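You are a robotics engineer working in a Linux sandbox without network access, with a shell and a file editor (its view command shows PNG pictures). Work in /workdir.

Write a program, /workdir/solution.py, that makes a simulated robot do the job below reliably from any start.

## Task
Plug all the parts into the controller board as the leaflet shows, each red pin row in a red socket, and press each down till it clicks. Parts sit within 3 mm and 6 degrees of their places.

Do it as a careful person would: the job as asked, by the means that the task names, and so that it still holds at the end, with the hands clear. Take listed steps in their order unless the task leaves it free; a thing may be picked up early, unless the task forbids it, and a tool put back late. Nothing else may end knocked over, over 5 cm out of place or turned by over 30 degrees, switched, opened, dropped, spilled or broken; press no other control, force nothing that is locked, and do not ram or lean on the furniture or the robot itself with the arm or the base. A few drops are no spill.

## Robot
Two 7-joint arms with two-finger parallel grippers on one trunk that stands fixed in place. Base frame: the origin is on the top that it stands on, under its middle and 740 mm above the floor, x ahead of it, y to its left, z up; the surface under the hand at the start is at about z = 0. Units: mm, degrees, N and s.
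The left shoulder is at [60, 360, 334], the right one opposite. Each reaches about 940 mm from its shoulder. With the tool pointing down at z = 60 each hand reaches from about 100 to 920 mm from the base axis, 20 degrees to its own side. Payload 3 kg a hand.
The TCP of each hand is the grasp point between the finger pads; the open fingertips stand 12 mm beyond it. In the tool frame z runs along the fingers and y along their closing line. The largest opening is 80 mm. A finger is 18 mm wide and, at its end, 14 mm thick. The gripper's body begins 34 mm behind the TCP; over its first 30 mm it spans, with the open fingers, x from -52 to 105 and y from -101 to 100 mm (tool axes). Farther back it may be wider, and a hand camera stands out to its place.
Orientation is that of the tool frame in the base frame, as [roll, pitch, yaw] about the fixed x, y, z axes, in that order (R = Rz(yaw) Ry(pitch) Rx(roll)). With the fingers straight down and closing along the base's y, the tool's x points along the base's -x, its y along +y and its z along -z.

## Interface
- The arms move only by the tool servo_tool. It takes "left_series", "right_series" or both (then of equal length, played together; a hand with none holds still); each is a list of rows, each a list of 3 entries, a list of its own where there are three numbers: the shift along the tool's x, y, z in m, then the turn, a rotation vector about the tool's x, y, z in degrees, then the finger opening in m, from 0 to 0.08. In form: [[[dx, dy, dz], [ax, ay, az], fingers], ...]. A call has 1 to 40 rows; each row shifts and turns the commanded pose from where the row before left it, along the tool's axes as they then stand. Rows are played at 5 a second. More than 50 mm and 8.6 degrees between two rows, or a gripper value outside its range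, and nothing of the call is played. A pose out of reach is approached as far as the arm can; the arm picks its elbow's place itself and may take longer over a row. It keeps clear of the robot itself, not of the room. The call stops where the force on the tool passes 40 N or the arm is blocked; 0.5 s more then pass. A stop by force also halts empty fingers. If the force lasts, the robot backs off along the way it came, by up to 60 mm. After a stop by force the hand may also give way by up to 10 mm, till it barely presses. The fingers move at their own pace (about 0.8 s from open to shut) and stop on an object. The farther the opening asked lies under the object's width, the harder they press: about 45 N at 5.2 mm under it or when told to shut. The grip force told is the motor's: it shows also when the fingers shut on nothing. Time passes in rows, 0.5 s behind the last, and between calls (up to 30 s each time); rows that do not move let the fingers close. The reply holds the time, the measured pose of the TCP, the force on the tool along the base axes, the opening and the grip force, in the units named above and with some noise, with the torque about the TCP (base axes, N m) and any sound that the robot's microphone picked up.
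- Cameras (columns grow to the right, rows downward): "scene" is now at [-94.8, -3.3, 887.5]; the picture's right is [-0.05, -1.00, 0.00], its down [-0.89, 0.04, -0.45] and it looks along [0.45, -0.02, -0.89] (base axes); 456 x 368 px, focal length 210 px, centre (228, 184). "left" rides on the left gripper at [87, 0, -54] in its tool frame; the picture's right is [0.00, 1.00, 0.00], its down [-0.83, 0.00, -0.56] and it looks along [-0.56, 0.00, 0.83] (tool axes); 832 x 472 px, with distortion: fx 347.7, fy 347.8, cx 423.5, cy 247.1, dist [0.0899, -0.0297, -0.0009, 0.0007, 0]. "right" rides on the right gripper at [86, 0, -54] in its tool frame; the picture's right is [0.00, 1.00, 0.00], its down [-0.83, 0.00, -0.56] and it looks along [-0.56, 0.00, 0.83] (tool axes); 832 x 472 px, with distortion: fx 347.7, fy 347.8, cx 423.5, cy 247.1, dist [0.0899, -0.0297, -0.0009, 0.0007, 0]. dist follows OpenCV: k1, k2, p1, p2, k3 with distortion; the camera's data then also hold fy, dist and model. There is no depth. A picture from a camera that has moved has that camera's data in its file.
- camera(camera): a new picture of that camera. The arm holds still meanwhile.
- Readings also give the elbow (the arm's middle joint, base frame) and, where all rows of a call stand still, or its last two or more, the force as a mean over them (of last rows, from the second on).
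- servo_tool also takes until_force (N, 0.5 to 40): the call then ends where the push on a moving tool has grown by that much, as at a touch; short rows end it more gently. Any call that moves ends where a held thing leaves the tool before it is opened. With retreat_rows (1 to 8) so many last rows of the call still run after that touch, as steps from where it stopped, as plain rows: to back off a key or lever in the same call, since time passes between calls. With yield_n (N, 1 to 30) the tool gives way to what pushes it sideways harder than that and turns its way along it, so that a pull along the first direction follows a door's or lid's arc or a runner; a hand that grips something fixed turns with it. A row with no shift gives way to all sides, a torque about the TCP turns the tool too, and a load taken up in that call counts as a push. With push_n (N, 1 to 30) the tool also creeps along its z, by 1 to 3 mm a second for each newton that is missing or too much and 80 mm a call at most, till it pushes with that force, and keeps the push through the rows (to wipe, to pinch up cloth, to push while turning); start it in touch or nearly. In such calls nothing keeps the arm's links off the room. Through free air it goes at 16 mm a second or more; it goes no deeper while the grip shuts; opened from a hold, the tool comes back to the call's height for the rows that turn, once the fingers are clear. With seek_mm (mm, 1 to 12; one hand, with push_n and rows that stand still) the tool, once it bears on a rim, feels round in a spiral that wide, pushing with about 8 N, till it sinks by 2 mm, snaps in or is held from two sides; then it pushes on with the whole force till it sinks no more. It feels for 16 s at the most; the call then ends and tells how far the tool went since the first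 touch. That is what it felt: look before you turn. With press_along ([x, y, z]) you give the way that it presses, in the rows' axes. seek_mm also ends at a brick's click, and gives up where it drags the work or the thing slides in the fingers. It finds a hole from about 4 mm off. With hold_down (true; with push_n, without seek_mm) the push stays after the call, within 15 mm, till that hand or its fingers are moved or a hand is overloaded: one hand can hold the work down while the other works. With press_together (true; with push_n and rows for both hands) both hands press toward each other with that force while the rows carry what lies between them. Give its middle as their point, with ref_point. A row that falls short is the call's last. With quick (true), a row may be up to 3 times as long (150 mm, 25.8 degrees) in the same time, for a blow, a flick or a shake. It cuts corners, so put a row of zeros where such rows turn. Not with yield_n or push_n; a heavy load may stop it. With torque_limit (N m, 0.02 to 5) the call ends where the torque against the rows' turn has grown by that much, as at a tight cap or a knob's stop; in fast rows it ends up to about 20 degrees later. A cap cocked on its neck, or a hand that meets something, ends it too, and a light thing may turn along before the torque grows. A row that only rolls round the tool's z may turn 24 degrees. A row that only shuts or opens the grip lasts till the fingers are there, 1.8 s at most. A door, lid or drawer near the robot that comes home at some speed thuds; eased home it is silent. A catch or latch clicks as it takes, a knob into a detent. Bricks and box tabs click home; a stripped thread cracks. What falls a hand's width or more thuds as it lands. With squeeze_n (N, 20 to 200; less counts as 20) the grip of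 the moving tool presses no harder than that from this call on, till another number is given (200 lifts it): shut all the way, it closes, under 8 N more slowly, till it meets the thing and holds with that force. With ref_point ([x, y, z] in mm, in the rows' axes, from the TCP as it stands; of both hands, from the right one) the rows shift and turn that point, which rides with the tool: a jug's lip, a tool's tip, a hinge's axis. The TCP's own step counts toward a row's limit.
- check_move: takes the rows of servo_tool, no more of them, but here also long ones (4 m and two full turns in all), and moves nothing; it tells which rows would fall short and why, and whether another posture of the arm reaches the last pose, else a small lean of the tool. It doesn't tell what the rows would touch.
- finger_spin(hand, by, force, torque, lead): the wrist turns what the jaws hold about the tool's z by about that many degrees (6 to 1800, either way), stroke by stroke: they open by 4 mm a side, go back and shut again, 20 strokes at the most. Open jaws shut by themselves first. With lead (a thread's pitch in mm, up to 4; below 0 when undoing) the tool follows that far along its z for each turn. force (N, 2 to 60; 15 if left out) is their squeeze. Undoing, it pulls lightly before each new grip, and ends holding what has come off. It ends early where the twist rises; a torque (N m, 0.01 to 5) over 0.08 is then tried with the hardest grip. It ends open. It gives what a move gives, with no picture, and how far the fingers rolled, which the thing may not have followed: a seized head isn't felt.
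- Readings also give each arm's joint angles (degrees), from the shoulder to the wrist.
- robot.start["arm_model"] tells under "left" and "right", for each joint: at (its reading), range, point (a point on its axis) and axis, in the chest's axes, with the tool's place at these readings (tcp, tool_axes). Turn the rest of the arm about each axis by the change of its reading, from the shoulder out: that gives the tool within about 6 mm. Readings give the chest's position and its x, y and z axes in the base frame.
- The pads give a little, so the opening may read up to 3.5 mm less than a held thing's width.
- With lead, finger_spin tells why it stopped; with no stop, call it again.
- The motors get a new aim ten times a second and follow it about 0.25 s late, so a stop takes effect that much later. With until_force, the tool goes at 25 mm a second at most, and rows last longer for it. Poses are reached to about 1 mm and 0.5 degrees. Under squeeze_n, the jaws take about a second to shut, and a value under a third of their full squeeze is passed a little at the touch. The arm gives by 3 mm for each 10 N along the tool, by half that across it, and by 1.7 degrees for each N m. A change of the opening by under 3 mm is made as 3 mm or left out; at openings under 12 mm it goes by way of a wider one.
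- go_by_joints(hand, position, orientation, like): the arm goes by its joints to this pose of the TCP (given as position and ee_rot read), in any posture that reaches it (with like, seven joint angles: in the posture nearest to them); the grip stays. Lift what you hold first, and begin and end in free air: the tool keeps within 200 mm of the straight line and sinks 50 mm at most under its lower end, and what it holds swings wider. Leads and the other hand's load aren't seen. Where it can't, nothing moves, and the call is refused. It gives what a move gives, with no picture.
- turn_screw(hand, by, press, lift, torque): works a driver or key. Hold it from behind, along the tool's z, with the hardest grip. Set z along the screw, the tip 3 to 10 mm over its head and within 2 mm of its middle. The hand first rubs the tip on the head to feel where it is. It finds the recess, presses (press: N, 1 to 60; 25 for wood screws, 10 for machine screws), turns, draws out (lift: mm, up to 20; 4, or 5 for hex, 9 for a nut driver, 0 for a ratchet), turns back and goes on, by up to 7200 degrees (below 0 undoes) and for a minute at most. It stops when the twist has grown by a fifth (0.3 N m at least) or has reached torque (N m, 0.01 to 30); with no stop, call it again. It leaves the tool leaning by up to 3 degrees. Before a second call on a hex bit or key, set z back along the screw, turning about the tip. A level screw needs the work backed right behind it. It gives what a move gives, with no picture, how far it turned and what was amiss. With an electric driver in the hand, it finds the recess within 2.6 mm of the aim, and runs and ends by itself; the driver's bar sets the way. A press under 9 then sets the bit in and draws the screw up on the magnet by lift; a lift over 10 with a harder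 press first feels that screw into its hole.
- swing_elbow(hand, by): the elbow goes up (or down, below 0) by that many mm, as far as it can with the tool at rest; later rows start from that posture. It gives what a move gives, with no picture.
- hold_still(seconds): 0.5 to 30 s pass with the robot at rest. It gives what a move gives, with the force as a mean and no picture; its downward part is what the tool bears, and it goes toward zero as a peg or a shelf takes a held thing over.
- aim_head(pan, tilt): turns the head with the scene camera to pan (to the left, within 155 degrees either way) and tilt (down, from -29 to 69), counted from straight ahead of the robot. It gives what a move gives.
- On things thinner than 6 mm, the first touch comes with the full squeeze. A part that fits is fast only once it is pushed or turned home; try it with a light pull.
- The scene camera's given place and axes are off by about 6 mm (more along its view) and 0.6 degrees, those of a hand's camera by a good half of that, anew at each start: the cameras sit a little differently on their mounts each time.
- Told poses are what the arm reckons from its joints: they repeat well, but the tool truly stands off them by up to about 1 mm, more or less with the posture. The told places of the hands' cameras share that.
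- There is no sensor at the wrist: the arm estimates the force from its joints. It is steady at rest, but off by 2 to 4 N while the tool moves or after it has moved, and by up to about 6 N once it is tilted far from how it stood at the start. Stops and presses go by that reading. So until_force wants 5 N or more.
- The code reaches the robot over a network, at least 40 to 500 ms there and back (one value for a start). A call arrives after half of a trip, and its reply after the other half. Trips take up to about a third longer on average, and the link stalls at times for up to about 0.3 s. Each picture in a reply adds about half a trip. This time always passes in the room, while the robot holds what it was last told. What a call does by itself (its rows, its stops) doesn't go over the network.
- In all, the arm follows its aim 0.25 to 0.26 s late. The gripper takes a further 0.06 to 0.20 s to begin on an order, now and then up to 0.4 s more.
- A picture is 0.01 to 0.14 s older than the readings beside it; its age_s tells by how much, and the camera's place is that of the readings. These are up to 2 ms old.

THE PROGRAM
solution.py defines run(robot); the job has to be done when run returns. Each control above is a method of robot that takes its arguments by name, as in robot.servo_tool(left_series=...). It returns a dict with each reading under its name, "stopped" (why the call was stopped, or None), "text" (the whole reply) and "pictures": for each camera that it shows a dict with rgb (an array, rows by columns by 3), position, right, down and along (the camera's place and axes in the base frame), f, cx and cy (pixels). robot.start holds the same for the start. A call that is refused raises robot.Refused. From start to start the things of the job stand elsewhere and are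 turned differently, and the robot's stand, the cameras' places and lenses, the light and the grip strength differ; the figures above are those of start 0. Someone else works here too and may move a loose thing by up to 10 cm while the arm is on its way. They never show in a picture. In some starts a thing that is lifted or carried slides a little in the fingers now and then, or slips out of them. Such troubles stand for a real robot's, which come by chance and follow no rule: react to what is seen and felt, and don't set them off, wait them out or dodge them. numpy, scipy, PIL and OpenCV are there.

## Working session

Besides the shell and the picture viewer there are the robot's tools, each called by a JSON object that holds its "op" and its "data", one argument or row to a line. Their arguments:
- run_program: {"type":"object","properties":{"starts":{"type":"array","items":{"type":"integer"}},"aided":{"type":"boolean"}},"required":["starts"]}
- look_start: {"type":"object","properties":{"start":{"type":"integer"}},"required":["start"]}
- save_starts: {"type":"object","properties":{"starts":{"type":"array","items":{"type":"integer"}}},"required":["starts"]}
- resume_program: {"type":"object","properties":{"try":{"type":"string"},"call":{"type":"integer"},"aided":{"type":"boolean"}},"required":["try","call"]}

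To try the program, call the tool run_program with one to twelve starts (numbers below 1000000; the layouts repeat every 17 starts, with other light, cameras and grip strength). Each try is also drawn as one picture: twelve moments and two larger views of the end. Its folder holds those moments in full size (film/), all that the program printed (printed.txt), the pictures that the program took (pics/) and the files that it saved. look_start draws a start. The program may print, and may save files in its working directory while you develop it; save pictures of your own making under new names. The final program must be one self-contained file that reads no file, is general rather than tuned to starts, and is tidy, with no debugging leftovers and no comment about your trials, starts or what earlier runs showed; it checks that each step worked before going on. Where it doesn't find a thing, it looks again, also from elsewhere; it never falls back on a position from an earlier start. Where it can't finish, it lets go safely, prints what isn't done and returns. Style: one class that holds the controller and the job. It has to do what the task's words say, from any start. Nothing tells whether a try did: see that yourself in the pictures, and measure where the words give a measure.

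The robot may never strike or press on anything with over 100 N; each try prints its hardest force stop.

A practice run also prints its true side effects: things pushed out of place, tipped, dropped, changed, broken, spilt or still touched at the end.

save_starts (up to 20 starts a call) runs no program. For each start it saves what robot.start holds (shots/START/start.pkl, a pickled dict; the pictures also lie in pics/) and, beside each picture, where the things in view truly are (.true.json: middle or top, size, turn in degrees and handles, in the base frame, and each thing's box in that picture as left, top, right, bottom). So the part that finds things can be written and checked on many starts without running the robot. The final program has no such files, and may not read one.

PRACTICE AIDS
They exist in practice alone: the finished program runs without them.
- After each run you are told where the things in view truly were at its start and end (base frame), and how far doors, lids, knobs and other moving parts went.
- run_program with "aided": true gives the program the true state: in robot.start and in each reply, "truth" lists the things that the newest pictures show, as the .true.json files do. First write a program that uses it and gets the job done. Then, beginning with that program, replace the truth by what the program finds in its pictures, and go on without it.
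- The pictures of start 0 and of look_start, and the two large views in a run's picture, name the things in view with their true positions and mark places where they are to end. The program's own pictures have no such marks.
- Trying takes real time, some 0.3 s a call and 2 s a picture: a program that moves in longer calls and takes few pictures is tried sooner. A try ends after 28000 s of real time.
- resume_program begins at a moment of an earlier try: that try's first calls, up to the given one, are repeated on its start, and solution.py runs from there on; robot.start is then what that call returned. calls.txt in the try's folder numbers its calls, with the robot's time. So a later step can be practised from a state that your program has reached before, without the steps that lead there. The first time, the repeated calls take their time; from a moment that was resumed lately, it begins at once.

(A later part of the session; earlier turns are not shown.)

```bash
cd /workdir; wc -l src/*.py dev.py e6.py; cat src/a_head.py src/b_geom.py src/c_colours.py
```

```text
    33 src/a_head.py
   260 src/b_geom.py
   198 src/c_colours.py
   411 src/d_vision.py
   156 src/e_grips.py
   221 src/f_motion.py
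   194 src/g_look.py
   126 src/h_stock.py
   223 src/i_handle.py
   206 src/j_job.py
     3 src/z_run.py
    73 dev.py
    14 e6.py
  2118 total
"""Plugs the parts of a controller kit into its board, in the order of the leaflet.

The hand cameras find the board and the parts by drawing box models of them into the pictures.
Each part is picked up as it lies, passed to the other hand if it has to be turned, lined up with
its socket by sight and pressed down until it clicks. Lengths are in mm and angles in degrees.
"""
import re
from contextlib import suppress
from functools import cache

import cv2
import numpy as np
from scipy.ndimage import gaussian_filter
from scipy.optimize import least_squares
from scipy.sparse.csgraph import dijkstra
from scipy.spatial import ConvexHull
from scipy.spatial.transform import Rotation


class Record:
    """A bundle of named values."""

    def __init__(self, **values):
        vars(self).update(values)


class Setback(Exception):
    """A step did not work out."""


def need(condition, trouble):
    if not condition:
        raise Setback(trouble)
# ---------------------------------------------------------------------------------------------
# Geometry. Poses are 4 x 4 matrices in mm. A box is a 5 x 3 array: its axes, middle, half sizes.
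# ---------------------------------------------------------------------------------------------
UP = np.array([0, 0, 1.0])


def unit(v):
    return v / np.maximum(np.linalg.norm(v, axis=-1, keepdims=True), 1e-9)


def turn(axis, degrees):
    """Rotation matrices about 'x', 'y', 'z' or a vector, for any array of angles."""
    axis = np.eye(3)["xyz".index(axis)] if isinstance(axis, str) else unit(np.asarray(axis, float))
    a = np.radians(degrees)[..., None, None]
    k = np.cross(np.eye(3), axis)
    return np.eye(3) + np.sin(a) * k + (1 - np.cos(a)) * (k @ k)


def pose(rot=np.eye(3), at=(0, 0, 0)):
    rot, at = np.asarray(rot, float), np.asarray(at, float)
    out = np.zeros(np.broadcast_shapes(rot.shape[:-2], at.shape[:-1]) + (4, 4))
    out[..., :3, :3], out[..., :3, 3], out[..., 3, 3] = rot, at, 1
    return out


def shift(x=0.0, y=0.0, z=0.0):
    return pose(at=np.stack(np.broadcast_arrays(x, y, z), -1))


def inverse(T):
    return np.linalg.inv(T)


def carry(T, points):
    return np.asarray(points, float) @ np.swapaxes(T[..., :3, :3], -1, -2) + (
        T[:3, 3] if T.ndim == 2 else T[..., None, :3, 3])


def twist(six):
    """The pose made of a shift and a rotation vector (radians)."""
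    six = np.asarray(six, float)
    return pose(Rotation.from_rotvec(six[..., 3:]).as_matrix(), six[..., :3])


def untwist(T):
    return np.concatenate([T[..., :3, 3], Rotation.from_matrix(T[..., :3, :3]).as_rotvec()], -1)


def upright(T):
    """The upright pose nearest to T."""
    return pose(turn("z", np.degrees(np.arctan2(T[1, 0], T[0, 0]))), T[:3, 3])


def apart(A, B):
    """Distance (mm) and angle (degrees) between poses."""
    trace = (A[..., :3, :3] * B[..., :3, :3]).sum((-1, -2))
    return (np.linalg.norm(A[..., :3, 3] - B[..., :3, 3], axis=-1),
            np.degrees(np.arccos(np.clip((trace - 1) / 2, -1, 1))))


def angle(a, b):
    return np.degrees(np.arccos(np.clip((unit(a) * unit(b)).sum(-1), -1, 1)))


def angle_about(axis, a, b):
    return np.degrees(np.arctan2((np.cross(a, b) * axis).sum(-1), (a * b).sum(-1)))


def grid(*axes):
    return np.stack(np.meshgrid(*axes, indexing="ij"), -1).reshape(-1, len(axes)).astype(float)


def sphere_points(n):
    z = 1 - (2 * np.arange(n) + 1) / n
    a = np.arange(n) * np.pi * (3 - 5 ** 0.5)
    return np.stack([np.sqrt(1 - z * z) * np.cos(a), np.sqrt(1 - z * z) * np.sin(a), z], -1)


def facing(directions):
    """Rotations whose z axes are the given directions."""
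    z = unit(directions)
    x = unit(np.cross(np.where(np.abs(z[..., 1:2]) < 0.9, [0, 1.0, 0], [1.0, 0, 0]), z))
    return np.stack([x, np.cross(z, x), z], -1)


def box(middle, size, rot=np.eye(3)):
    return np.vstack([rot.T, middle, np.divide(size, 2)])


def placed(T, boxes):
    """Boxes (n, 5, 3) carried by poses (..., 4, 4)."""
    out = boxes[..., :4, :] @ np.swapaxes(T[..., None, :3, :3], -1, -2)
    out[..., 3, :] += T[..., None, :3, 3]
    return np.concatenate([out, np.broadcast_to(boxes[..., 4:, :], out.shape[:-2] + (1, 3))], -2)


def corners(boxes):
    signs = grid((-1, 1), (-1, 1), (-1, 1))
    return boxes[..., 3:4, :] + (signs * boxes[..., 4:, :]) @ boxes[..., :3, :]


def point_gaps(points, boxes):
    """Signed distance from points (..., p, 3) to boxes (..., n, 5, 3): (..., p, n)."""
    offset = points[..., None, :, :] - boxes[..., 3:4, :]
    d = np.abs(offset @ np.swapaxes(boxes[..., :3, :], -1, -2)) - boxes[..., 4:, :]
    return np.swapaxes(np.linalg.norm(np.maximum(d, 0), axis=-1) + np.minimum(d.max(-1), 0), -1, -2)


def box_gaps(A, B, far=30.0):
    """For each box of A (..., m, 5, 3) its gap to the nearest of B (..., n, 5, 3), up to `far`."""
    near = point_gaps(A[..., 3, :], B) - np.linalg.norm(A[..., 4, :], axis=-1)[..., None] < far
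    out = np.full(near.shape, far)
    a = np.broadcast_to(A[..., :, None, :, :], near.shape + (5, 3))[near]
    b = np.broadcast_to(B[..., None, :, :, :], near.shape + (5, 3))[near]
    R = a[:, :3] @ np.swapaxes(b[:, :3], 1, 2)
    t, ha, hb, S = np.einsum("nij,nj->ni", a[:, :3], b[:, 3] - a[:, 3]), a[:, 4], b[:, 4], np.abs(R)
    gap = np.maximum((np.abs(t) - ha - np.einsum("nij,nj->ni", S, hb)).max(1),
                     (np.abs(np.einsum("nij,ni->nj", R, t)) - hb - np.einsum("nij,ni->nj", S, ha)).max(1))
    close = gap < far
    R, t, ha, hb, S = R[close], t[close, :, None], ha[close, :, None], hb[close, None], S[close]
    i, j = [1, 2, 0], [2, 0, 1]
    edge = (np.abs(t[:, j] * R[:, i] - t[:, i] * R[:, j]) - ha[:, i] * S[:, j] - ha[:, j] * S[:, i]
            - hb[:, :, i] * S[:, :, j] - hb[:, :, j] * S[:, :, i])
    edge = np.where(S < 0.999, edge / np.sqrt(np.maximum(1 - R * R, 1e-6)), -np.inf)
    gap[close] = np.maximum(gap[close], edge.max((1, 2), initial=-np.inf))
    out[near] = np.minimum(gap, far)
    return out.min(-1, initial=far)


def first_hit(origins, rays, boxes):
    """How far along each ray (..., 3) the first box lies, in lengths of the ray, and which it is."""
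    o = np.einsum("nij,...nj->...ni", boxes[:, :3], origins[..., None, :] - boxes[:, 3])
    d = np.einsum("nij,...j->...ni", boxes[:, :3], rays) + 1e-9
    t1, t2 = (-boxes[:, 4] - o) / d, (boxes[:, 4] - o) / d
    enter, leave = np.minimum(t1, t2).max(-1), np.maximum(t1, t2).min(-1)
    t = np.where((enter < leave) & (leave > 0), enter, np.inf)
    return t.min(-1), t.argmin(-1)


# ---------------------------------------------------------------------------------------------
# The arms and hands
# ---------------------------------------------------------------------------------------------
DOWN = np.diag([-1.0, 1.0, -1.0])
LOOKING_DOWN = np.array([[0, 1.0, 0], [1, 0, 0], [0, 0, -1]])
TIP = 12.0
PALM = np.array([box((0, 0, -52), (42, 208, 36)), box((0, 0, -90), (52, 208, 42)),
                 box((-40, 0, -60), (24, 32, 36)), box((90, 0, -63), (28, 26, 26), turn("y", -34)),
                 box((52, 0, -81), (62, 10, 12), turn("y", -22)), box((0, 55, -133), (50, 76, 40))])
FINGER = np.array([box((0, 7, 3.3), (18, 14, 17.4)), box((0, 16, -13), (20, 8, 22), turn("x", 28)),
                   box((0, 19, -28), (22, 15, 13))])
PAD_COVERS = np.array([box((0, 17.5, -14), (21, 14, 20), turn("x", 28)), box((0, 0, 2), (17, 5, 13))])


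def hand_boxes(opening):
    """The two pads, the four finger shanks and the hand's body, in the tool frame."""
    side = shift(y=np.asarray(opening, float) / 2)
    one, other = placed(side, FINGER), placed(pose(turn("z", 180)) @ side, FINGER)
    palm = np.broadcast_to(PALM, one.shape[:-3] + PALM.shape)
    return np.concatenate([one[..., :1, :, :], other[..., :1, :, :], one[..., 1:, :, :],
                           other[..., 1:, :, :], palm], -3)


def read_arm(start, hand):
    """Link lengths and joint senses of an arm whose joints turn about z, y, z, y, z, y, z."""
    model = start["arm_model"][hand]
    p, axis, tool_z = np.array(model["point"]), np.array(model["axis"]), np.array(model["tool_axes"][2])
    along = np.array([axis[0, 2], 1, axis[2] @ (p[2] - p[1]), 1, axis[4] @ (p[4] - p[3]), 1, axis[6] @ tool_z])
    reach = np.array(model["tcp"]) - p[4]
    return Record(shoulder=p[0] + start["chest position"], sense=np.sign(along), range=np.array(model["range"]),
                  upper=np.linalg.norm(p[2] - p[1]), offset=np.linalg.norm(p[3] - p[2]),
                  fore=abs(axis[4] @ (p[4] - p[3])), wrist=np.linalg.norm(np.cross(reach, tool_z)),
                  tool=reach @ tool_z)


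def stand_boxes(arms, radius, toe):
    """The head's mast, and the arms' columns of that radius on feet that reach `toe` ahead of them."""
    boxes = [box((12, 0, 60), (120, 120, 120)), box((-10, 0, 450), (60, 60, 900), turn("y", -6))]
    for x, y, z in [arm.shoulder for arm in arms.values()]:
        boxes.append(box((x + (toe - 157) / 2, y, 25), (toe + 157, 190, 50)))
        boxes += [box((x, y, z / 2), (2 * radius, 0.35 * radius, z), turn("z", a)) for a in range(0, 180, 20)]
    return np.array(boxes)


def arm_shape(arm, q):
    """For joint angles (n, 7): the tool's poses and the middles of the balls of ARM_RADII."""
    R, frames = np.eye(3), []
    for axis, a in zip("zyzyzyz", (q * arm.sense).T):
        R = R @ turn(axis, a)
        frames.append(R)
    elbow = arm.shoulder + frames[2] @ [arm.offset, 0, arm.upper]
    wrist = elbow + frames[3] @ [-arm.offset, 0, arm.fore]
    neck = wrist + frames[5] @ [-arm.wrist, 0, 0]
    balls = ([arm.shoulder + frames[0] @ [0, y, 0] for y in (-65, 65)]
             + [arm.shoulder + frames[2] @ [0, 0, z] for z in (130, 220)]
             + [elbow + frames[3] @ [0, y, 0] for y in (-50, 50)]
             + [wrist + frames[4] @ p for p in ([0, 0, -270], [0, 0, -190], [0, 55, -100], [0, -55, -100],
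                                                [0, 75, 0], [0, -75, 0], [0, 0, 0])]
             + [neck + R @ [0, 0, z] for z in (-20, 30, 70)])
    return pose(R, neck + R[..., 2] * arm.tool), np.stack(balls, -2)


ARM_RADII = np.array([65, 65, 65, 65, 62, 62, 62, 60, 45, 45, 55, 55, 60, 52, 50, 50.0])


def solve_arm(arm, tools, steps=72):
    """All postures that reach the tool poses (n, 4, 4): joint angles and the index of the pose."""
    swing = np.arange(steps)[:, None] * 2 * np.pi / steps
    x, y, z7, at = (np.repeat(tools[:, None, :3, k], steps, 1) for k in range(4))
    out = np.cos(swing) * x + np.sin(swing) * y
    reach = at - arm.tool * z7 - arm.wrist * out - arm.shoulder
    bend = np.radians(np.arange(arm.range[3, 1], 30, -1.0))
    ahead = arm.fore + arm.upper * np.cos(bend) + arm.offset * np.sin(bend)
    aside = arm.offset * (np.cos(bend) - 1) - arm.upper * np.sin(bend)
    spans, span = np.hypot(ahead, aside), np.linalg.norm(reach, axis=-1)
    bend, ahead, aside = (np.interp(span, spans, v)[..., None] for v in (bend, ahead, aside))
    m, n = (reach * out).sum(-1, keepdims=True), (reach * z7).sum(-1, keepdims=True)
    ok = (ahead < np.hypot(m, n))[..., 0] & (span > spans[0]) & (span < spans[-1])
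    index = np.nonzero(ok)[0]
    y, z7, out, reach, bend, ahead, aside, m, n = (v[ok] for v in (y, z7, out, reach, bend, ahead, aside, m, n))
    left, found = np.array([0, 1.0, 0]), []
    for side in (1, -1):
        lean = np.arctan2(n, m) + side * np.arccos(ahead / np.hypot(m, n))
        z5 = np.cos(lean) * out + np.sin(lean) * z7
        x5 = (reach - ahead * z5) / aside
        z3 = np.cos(bend) * z5 - np.sin(bend) * x5
        for flip in (1, -1):
            axes = [left, UP, flip * unit(np.cross(UP, z3)), z3, np.cross(z5, x5), z5, np.cross(out, z7), z7, y]
            found.append(np.stack([angle_about(axes[k + 1], axes[k], axes[k + 2]) for k in range(7)], -1))
    middle = arm.range.mean(1)
    q = (np.vstack(found) * arm.sense - middle + 180) % 360 - 180 + middle
    ok = ((q > arm.range[:, 0] + 3) & (q < arm.range[:, 1] - 3)).all(1)
    return q[ok], np.tile(index, 4)[ok]


def follow(arm, q, tool):
    """The posture in which the arm ends when its tool is led in a straight line to a pose."""
    start = arm_shape(arm, q[None])[0][0]
    way = untwist(inverse(start) @ tool)
    steps = int(max(np.linalg.norm(way[:3]) / 15, np.linalg.norm(way[3:]) / 0.08)) + 1
    scale, path = np.array([1, 1, 1, 300, 300, 300]), []
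    for share in np.minimum(np.arange(1, steps + 3) / steps, 1):
        T = arm_shape(arm, q + np.vstack([np.zeros(7), 0.1 * np.eye(7)]))[0]
        errors = untwist(inverse(T[0]) @ np.concatenate([T[1:], (start @ twist(way * share))[None]])) * scale
        J = errors[:7].T / 0.1
        q = q + J.T @ np.linalg.solve(J @ J.T + 0.01 * np.eye(6), errors[7])
        q = np.clip(q, arm.range[:, 0] + 1, arm.range[:, 1] - 1)
        path.append(q)
    miss = apart(arm_shape(arm, q[None])[0][0], tool)
    return np.array(path) if miss[0] < 1 and miss[1] < 0.5 else None


def awkwardness(arm, q):
    """What a posture costs, in seconds of travel that are worth spending to avoid it."""
    room = np.minimum(q - arm.range[:, 0], arm.range[:, 1] - q)
    margin = np.array([25, 25, 25, 14, 25, 22, 20])
    return (6 * (np.maximum(0, 1 - room / margin) ** 2).sum(-1) + (q[..., 2] / 55) ** 2
            + (q[..., 0] / 85) ** 4 + (q[..., 4] / 130) ** 2 + (np.maximum(0, 55 - q[..., 3]) / 15) ** 2
            + np.maximum(0, 8 - q[..., 5]) / 5)


# ---------------------------------------------------------------------------------------------
# Colours, and the things of the job as sets of coloured boxes
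# ---------------------------------------------------------------------------------------------
# Red, green and blue in even light; gloss; spread of the shading and of the tint; share of side faces
COLOURS = dict(
    table=(190, 169, 134, 0.06, 0.08, 0.007, 0.05), mat=(92, 129, 168, 0.06, 0.08, 0.007, 0.07),
    foam=(207, 162, 171, 0.07, 0.08, 0.007, 0.07), pcb=(27, 104, 61, 0.26, 0.12, 0.024, 0.12),
    ply=(178, 165, 125, 0.17, 0.1, 0.01, 0.15), green=(75, 169, 100, 0.26, 0.15, 0.022, 0.33),
    red=(196, 47, 35, 0.29, 0.12, 0.065, 0.5), blue=(54, 124, 230, 0.28, 0.12, 0.018, 0.33),
    navy=(59, 96, 171, 0.34, 0.13, 0.018, 0.4), purple=(118, 82, 162, 0.29, 0.12, 0.025, 0.4),
    yellow=(222, 189, 53, 0.29, 0.14, 0.016, 0.2), gold=(172, 130, 73, 0.38, 0.15, 0.07, 0.35),
    black=(54, 55, 55, 0.19, 0.2, 0.042, 0.25), slate=(121, 125, 129, 0.26, 0.13, 0.013, 0.4),
    metal=(172, 179, 185, 0.42, 0.24, 0.016, 0.25), white=(238, 236, 233, 0.25, 0.13, 0.01, 0.55),
    mauve=(90, 76, 87, 0.06, 0.2, 0.045, 0))
COLOUR = {name: k for k, name in enumerate([*COLOURS, "any", "foreign"])}
ANY = COLOUR["any"]
FLANKS = np.array([COLOUR[dict(mat="slate", foam="mauve").get(name, name)] for name in COLOUR])
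PAINTS = np.array(list(COLOURS.values()), np.float32)[:, :3] / 255
TONE_BINS = (90, 72, 28)
TONE_STEP = np.array([0.03, 0.03, 0.15], np.float32)


def tone_bins(rgb):
    """Each pixel's cell in a table over two measures of tint and one of brightness."""
    grey = np.maximum(rgb.mean(-1, keepdims=True), 0)
    tint = rgb @ np.array([[0.7071, 0.4082], [-0.7071, 0.4082], [0, -0.8165]], np.float32) / (grey + 0.04)
    cells = (np.concatenate([tint + 1.2, np.log(grey + 0.02) + 3.6], -1) / TONE_STEP).astype(int)
    return np.ravel_multi_index(np.moveaxis(cells, -1, 0), TONE_BINS, mode="clip")


@cache
def likeness_table():
    """How likely each colour is to show each tone: with glare, in shade, or tinted by the ground."""
    random, count, rows = np.random.default_rng(0), 200000, []
    for paint, (*_, gloss, shading, stray, sides) in zip(PAINTS, COLOURS.values()):
        side, ground = random.random((count, 1)) < sides, PAINTS[random.integers(0, 4, count)]
        tint = (ground / ground.mean(1, keepdims=True)) ** (side * random.random((count, 1)) * (len(rows) > 2))
        light = np.exp(shading * random.laplace(size=(count, 1)) - side * random.random((count, 1))
                       + stray * random.laplace(size=(count, 3)))
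        rgb = (paint ** 2.2 + gloss ** 2.2 * random.exponential(size=(count, 1)) ** 1.5) ** (1 / 2.2) * light * tint
        counts = np.bincount(tone_bins(rgb), minlength=np.prod(TONE_BINS)).reshape(TONE_BINS)
        rows.append(gaussian_filter(counts / (count * TONE_STEP.prod()), 0.5 + 8 * stray).ravel())
    return np.log(np.array(rows + [np.max(rows, 0) / 2, np.ones_like(rows[0])]) + 0.005).astype(np.float32)


# Heights over the table
MAT, FOAM, PCB, SEAT, SHAFT = 10.0, 19.0, 23.6, 32.0, 43.4


def row(count, pitch=2.54):
    return (np.arange(count) - (count - 1) / 2) * pitch


def shaped(boxes, colour=ANY, group=None):
    points = corners(boxes).reshape(-1, 3)
    palette, tint = np.unique(np.broadcast_to(colour, len(boxes)), return_inverse=True)
    return Record(boxes=boxes, colour=palette[tint], palette=palette, tint=tint, glimpses={},
                  group=np.arange(len(boxes)) if group is None else group,
                  middle=(points.min(0) + points.max(0)) / 2, size=np.ptp(points, axis=0))


def shape_of(*pieces):
    """Each piece: colour, (length, width) or a diameter, the x's and y's of its copies, bottom, top."""
    boxes, colour, group = [], [], []
    for k, (name, size, xs, ys, bottom, top) in enumerate(pieces):
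        turns = np.arange(0, 180, 22.5 if size > 10 else 45) if np.isscalar(size) else [0]
        if np.isscalar(size):
            size = size * np.array([np.cos(np.pi / 2 / len(turns)), np.sin(np.pi / 2 / len(turns))])
        for x, y, a in grid(np.atleast_1d(xs), np.atleast_1d(ys), turns):
            boxes.append(box((x, y, (bottom + top) / 2), (*size, top - bottom), turn("z", a)))
            colour.append(COLOUR[name])
            group.append(k)
    return shaped(np.array(boxes), np.array(colour), np.array(group))


def blocks(*pieces):
    return shape_of(*[("any", *piece) for piece in pieces]).boxes


def joined(*shapes):
    """One shape made of (pose, shape) pairs."""
    first = np.cumsum([0] + [shape.group.max() + 1 for _, shape in shapes])
    return shaped(np.vstack([placed(T, shape.boxes) for T, shape in shapes]),
                  np.concatenate([shape.colour for _, shape in shapes]),
                  np.concatenate([shape.group + k for (_, shape), k in zip(shapes, first)]))


def swollen(boxes, mm):
    return boxes + np.array([0, 0, 0, 0, mm])[:, None]


def pin_rows(count, red, black, pieces):
    """The pieces of a red and a black row with their middles at the given places, as pieces(...) makes them."""
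    out = []
    for colour, (x, y) in (("red", red), ("black", black)):
        if red[1] == black[1]:
            out += pieces(colour, lambda across, more: (across, count * 2.54 + more), x, y, x, y + row(count))
        else:
            out += pieces(colour, lambda across, more: (count * 2.54 + more, across), x, y, x + row(count), y)
    return out


def header(colour, size, x, y, xs, ys):
    stripe = [("red", size(2.9, 0), x, y, 3.6, 4.35)] * (colour == "red")
    return [(colour, size(2.54, 0), x, y, 0, 2.6), ("gold", (0.8, 0.8), xs, ys, -5.8, 4.7), *stripe]


def socket_strip(colour, size, x, y, xs, ys):
    return [(colour, size(5.4, 2.8), x, y, PCB, SEAT), ("black", (2, 2), xs, ys, SEAT - 1, SEAT + 0.02)]


def socket_block(colour, inner, size, slot, xs, ys):
    return [(colour, size, xs, ys, PCB, SEAT - 0.1), (inner, slot, xs, ys, SEAT - 1, SEAT - 0.08)]


def finger_pads(opening):
    return shape_of(*[piece for side in (-1, 1) for piece in (
        ("black", (18.2, 8.35), -0.2, side * (opening / 2 + 4.9), -5.45, 9.0),
        ("metal", (18.1, 5.1), -0.2, side * (opening / 2 + 11.65), -5.45, 9.3))])


def part_kind(name, symmetry, body, pins, *pieces):
    """A kind of part, about the middle of the face that comes to lie on its socket; pins point down."""
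    return Record(name=name, shape=shape_of(*pieces), hull=blocks(*body, *pins), solid=len(blocks(*body)),
                  pins=bool(pins), entry=-pins[-1][3] if pins else SHAFT - SEAT, rests=None, faces=None,
                  twins=pose(turn("z", np.arange(0, 360, 360 / symmetry))))


def fuse_kind(colour):
    return part_kind(colour + " fuse", 2, [((4.4, 18.4), 0, 0, 0, 10.2), ((5.5, 19), 0, 0, 10.2, 12.4)],
                     [((0.8, 14.4), 0, 0, -6.5, 0)], (colour, (3.7, 18.2), 0, 0, 0, 10.2),
                     (colour, (5.1, 18.8), 0, 0, 10.2, 12.4), ("metal", (0.7, 5), 0, row(2, 9.2), -6.5, 0))


def plug_kind(name, poles):
    return part_kind(name, 2, [((5 * poles, 13), 0, 0, 0, 13.3)], [((5 * poles - 2, 5.8), 0, 0, -7, 0)],
                     ("green", (5 * poles - 0.1, 12.7), 0, 0, 0, 12.7), ("green", (5 * poles - 2, 5.6), 0, 0, -7, 0),
                     ("black", (3, 12.8), row(poles, 5), 0, 2.8, 6.8), ("metal", 3.6, row(poles, 5), 0, 12, 13.5))


DRIVER = part_kind(
    "stepper driver", 1, [((15.3, 20.4), 0, 0, 0, 4.3), ((9.2, 12), 0, 0, 4.3, 16.2)],
    [((0.8, 18.6), row(2, 12.7), 0, -6, 0)],
    ("purple", (15.1, 20.4), 0, 0, 2.6, 4.2), *pin_rows(8, (-6.35, 0), (6.35, 0), header),
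    ("metal", (9.4, 12), 0, 0, 4.7, 7.4), ("metal", (1.4, 12), row(4, 2.67), 0, 7.4, 16.2))
CARD = part_kind(
    "card reader", 1, [((26, 24), 0, 0, 2.5, 4.2), ((25.4, 20.4), 0, 0, 0, 2.5), ((16, 16), 0, 0, 4.2, 6.5)],
    [((0.8, 18.6), row(2, 22.86), 0, -6, 0)],
    ("yellow", (26, 23.9), 0, 0, 2.6, 4.2), *pin_rows(8, (-11.43, 0), (11.43, 0), header),
    ("metal", (15.9, 16), 0, 0, 4.2, 6.5), ("black", (11, 7), 0, -8, 4.5, 6.2))
PROCESSOR = part_kind(
    "processor", 1, [((44, 18), 0, 0, 2.5, 4.2), ((38.2, 17.8), 0, 0, 0, 2.5), ((41, 11), 1.4, 0, 4.2, 7.5)],
    [((36.4, 0.8), 0, row(2, 15.24), -6, 0)],
    ("navy", (44.1, 17.9), 0, 0, 2.6, 4.2), *pin_rows(15, (0, 7.62), (0, -7.62), header),
    ("metal", (18, 11), -10, 0, 4.2, 7.3), ("black", (6.4, 6.4), 4.9, 0, 4.2, 5.1),
    ("metal", (9, 7.8), 17.3, 0, 4.2, 7.5))
DISPLAY = part_kind(
    "display", 1, [((80, 36), 0, 0, 2.5, 4.2), ((65.2, 26), 0, 0, 4.2, 11.6)],
    [((2.6, 20.4), row(2, 74), 0, 0, 2.5), ((0.8, 18.6), row(2, 74), 0, -6, 0)],
    ("pcb", (79.9, 36), 0, 0, 2.6, 4.2), *pin_rows(8, (-37, 0), (37, 0), header),
    ("black", (66.3, 25.8), 0, 0, 4.2, 11.55), ("blue", (58.8, 16.2), 0, 0, 10.6, 11.6))
RELAY = part_kind(
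    "relay", 2, [((26, 26), 0, 0, 0, 25)], [((0.8, 17.2), row(2, 16), 0, -7, 0)],
    ("slate", (25.6, 25.6), 0, 0, 0, 25.1), ("metal", (0.8, 5.2), row(2, 16), row(2, 11.8), -7.2, 0),
    ("metal", (17.2, 2.6), 0, 0, 24, 25.12))
RED_FUSE, BLUE_FUSE = fuse_kind("red"), fuse_kind("blue")
SHORT_PLUG, LONG_PLUG = plug_kind("short terminal plug", 3), plug_kind("long terminal plug", 6)
KNOB = part_kind("knob", 90, [((19.4, 19.4), 0, 0, 0, 16)], [],
                 ("white", 19.4, 0, 0, 0, 16.1), ("black", 6.5, 0, 0, -0.02, 1))
KINDS = (DISPLAY, RELAY, CARD, PROCESSOR, LONG_PLUG, SHORT_PLUG, DRIVER, KNOB, RED_FUSE, BLUE_FUSE)

# The places on the board, in the order of the leaflet's steps
STEPS = [*[(DRIVER, x, 44) for x in (-80, -45, -10, 25)], (CARD, -14, 5), (PROCESSOR, -68, 5), (DISPLAY, -50, -39),
         (RELAY, 76, 44), (BLUE_FUSE, 50, 5), (RED_FUSE, 22, 5), (SHORT_PLUG, 84, 5), (SHORT_PLUG, 84, -42),
         (LONG_PLUG, 48, -42), (KNOB, 10, -42)]
BOARD = shape_of(
    ("ply", (220, 148), 0, 0, MAT, 16.2), ("pcb", (204, 132), 0, 0, PCB - 1.6, PCB),
    *[piece for x, y, half in [*[(x, y, 6.35) for _, x, y in STEPS[:4]], (-14, 5, 11.43), (-50, -39, 37)]
      for piece in pin_rows(8, (x - half, y), (x + half, y), socket_strip)],
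    *pin_rows(15, (-68, 12.62), (-68, -2.62), socket_strip),
    *socket_block("black", "black", (6.9, 22.8), (3.5, 19.8), 76 + row(2, 16), 44),
    *socket_block("red", "black", (7.5, 20.8), (2.8, 16.5), 22, 5),
    *socket_block("blue", "black", (7.5, 20.8), (2.8, 16.5), 50, 5),
    *socket_block("green", "pcb", (19.4, 12.2), (14.8, 7.6), 84, (5, -42)),
    *socket_block("green", "pcb", (34.6, 12.2), (30, 7.6), 48, -42),
    ("metal", (11.7, 11.7), 10, -42, PCB, 31.6), ("metal", 5.9, 10, -42, 31.6, SHAFT))
SOCKETS = shaped(BOARD.boxes[2:], BOARD.colour[2:], BOARD.group[2:])
BOARD_HULL = np.vstack([blocks(((204, 132), 0, 0, MAT, PCB)), BOARD.boxes[BOARD.boxes[:, 4, 2] > 3]])
TRAY = shape_of(("mat", (610, 250), 0, 0, 0, MAT), ("foam", (137, 220), row(2, 445), 0, MAT, FOAM),
                ("metal", (132, 5), 0, row(2, 157), MAT, 16), ("metal", (5, 90), row(2, 229), 0, MAT, 16))
TABLE = shape_of(("table", (4000, 4000), 0, 0, -400, 0))
LEAFLET = joined((pose(turn("x", -27)), shape_of(("white", (420, 4), 0, 2, 0, 297))))
LEAFLET_FOOT = joined((pose(turn("x", -27)), shape_of(("foreign", (420, 1), 0, 0.5, 0, 40))),
                      (np.eye(4), shape_of(("table", (470, 22), 0, -11, -1, 0),
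                                           ("table", (25, 18), row(2, 445), 9, -1, 0))))
NOTHING = shape_of(("any", (1, 1), 0, 0, -2001, -2000))
UNKNOWN_ROOM = blocks(((4000, 4000), 0, 0, -400, 290))
FENCES = blocks(((3000, 100), 0, 550, 0, 1200), ((100, 3000), -840, 0, 0, 1200))
```

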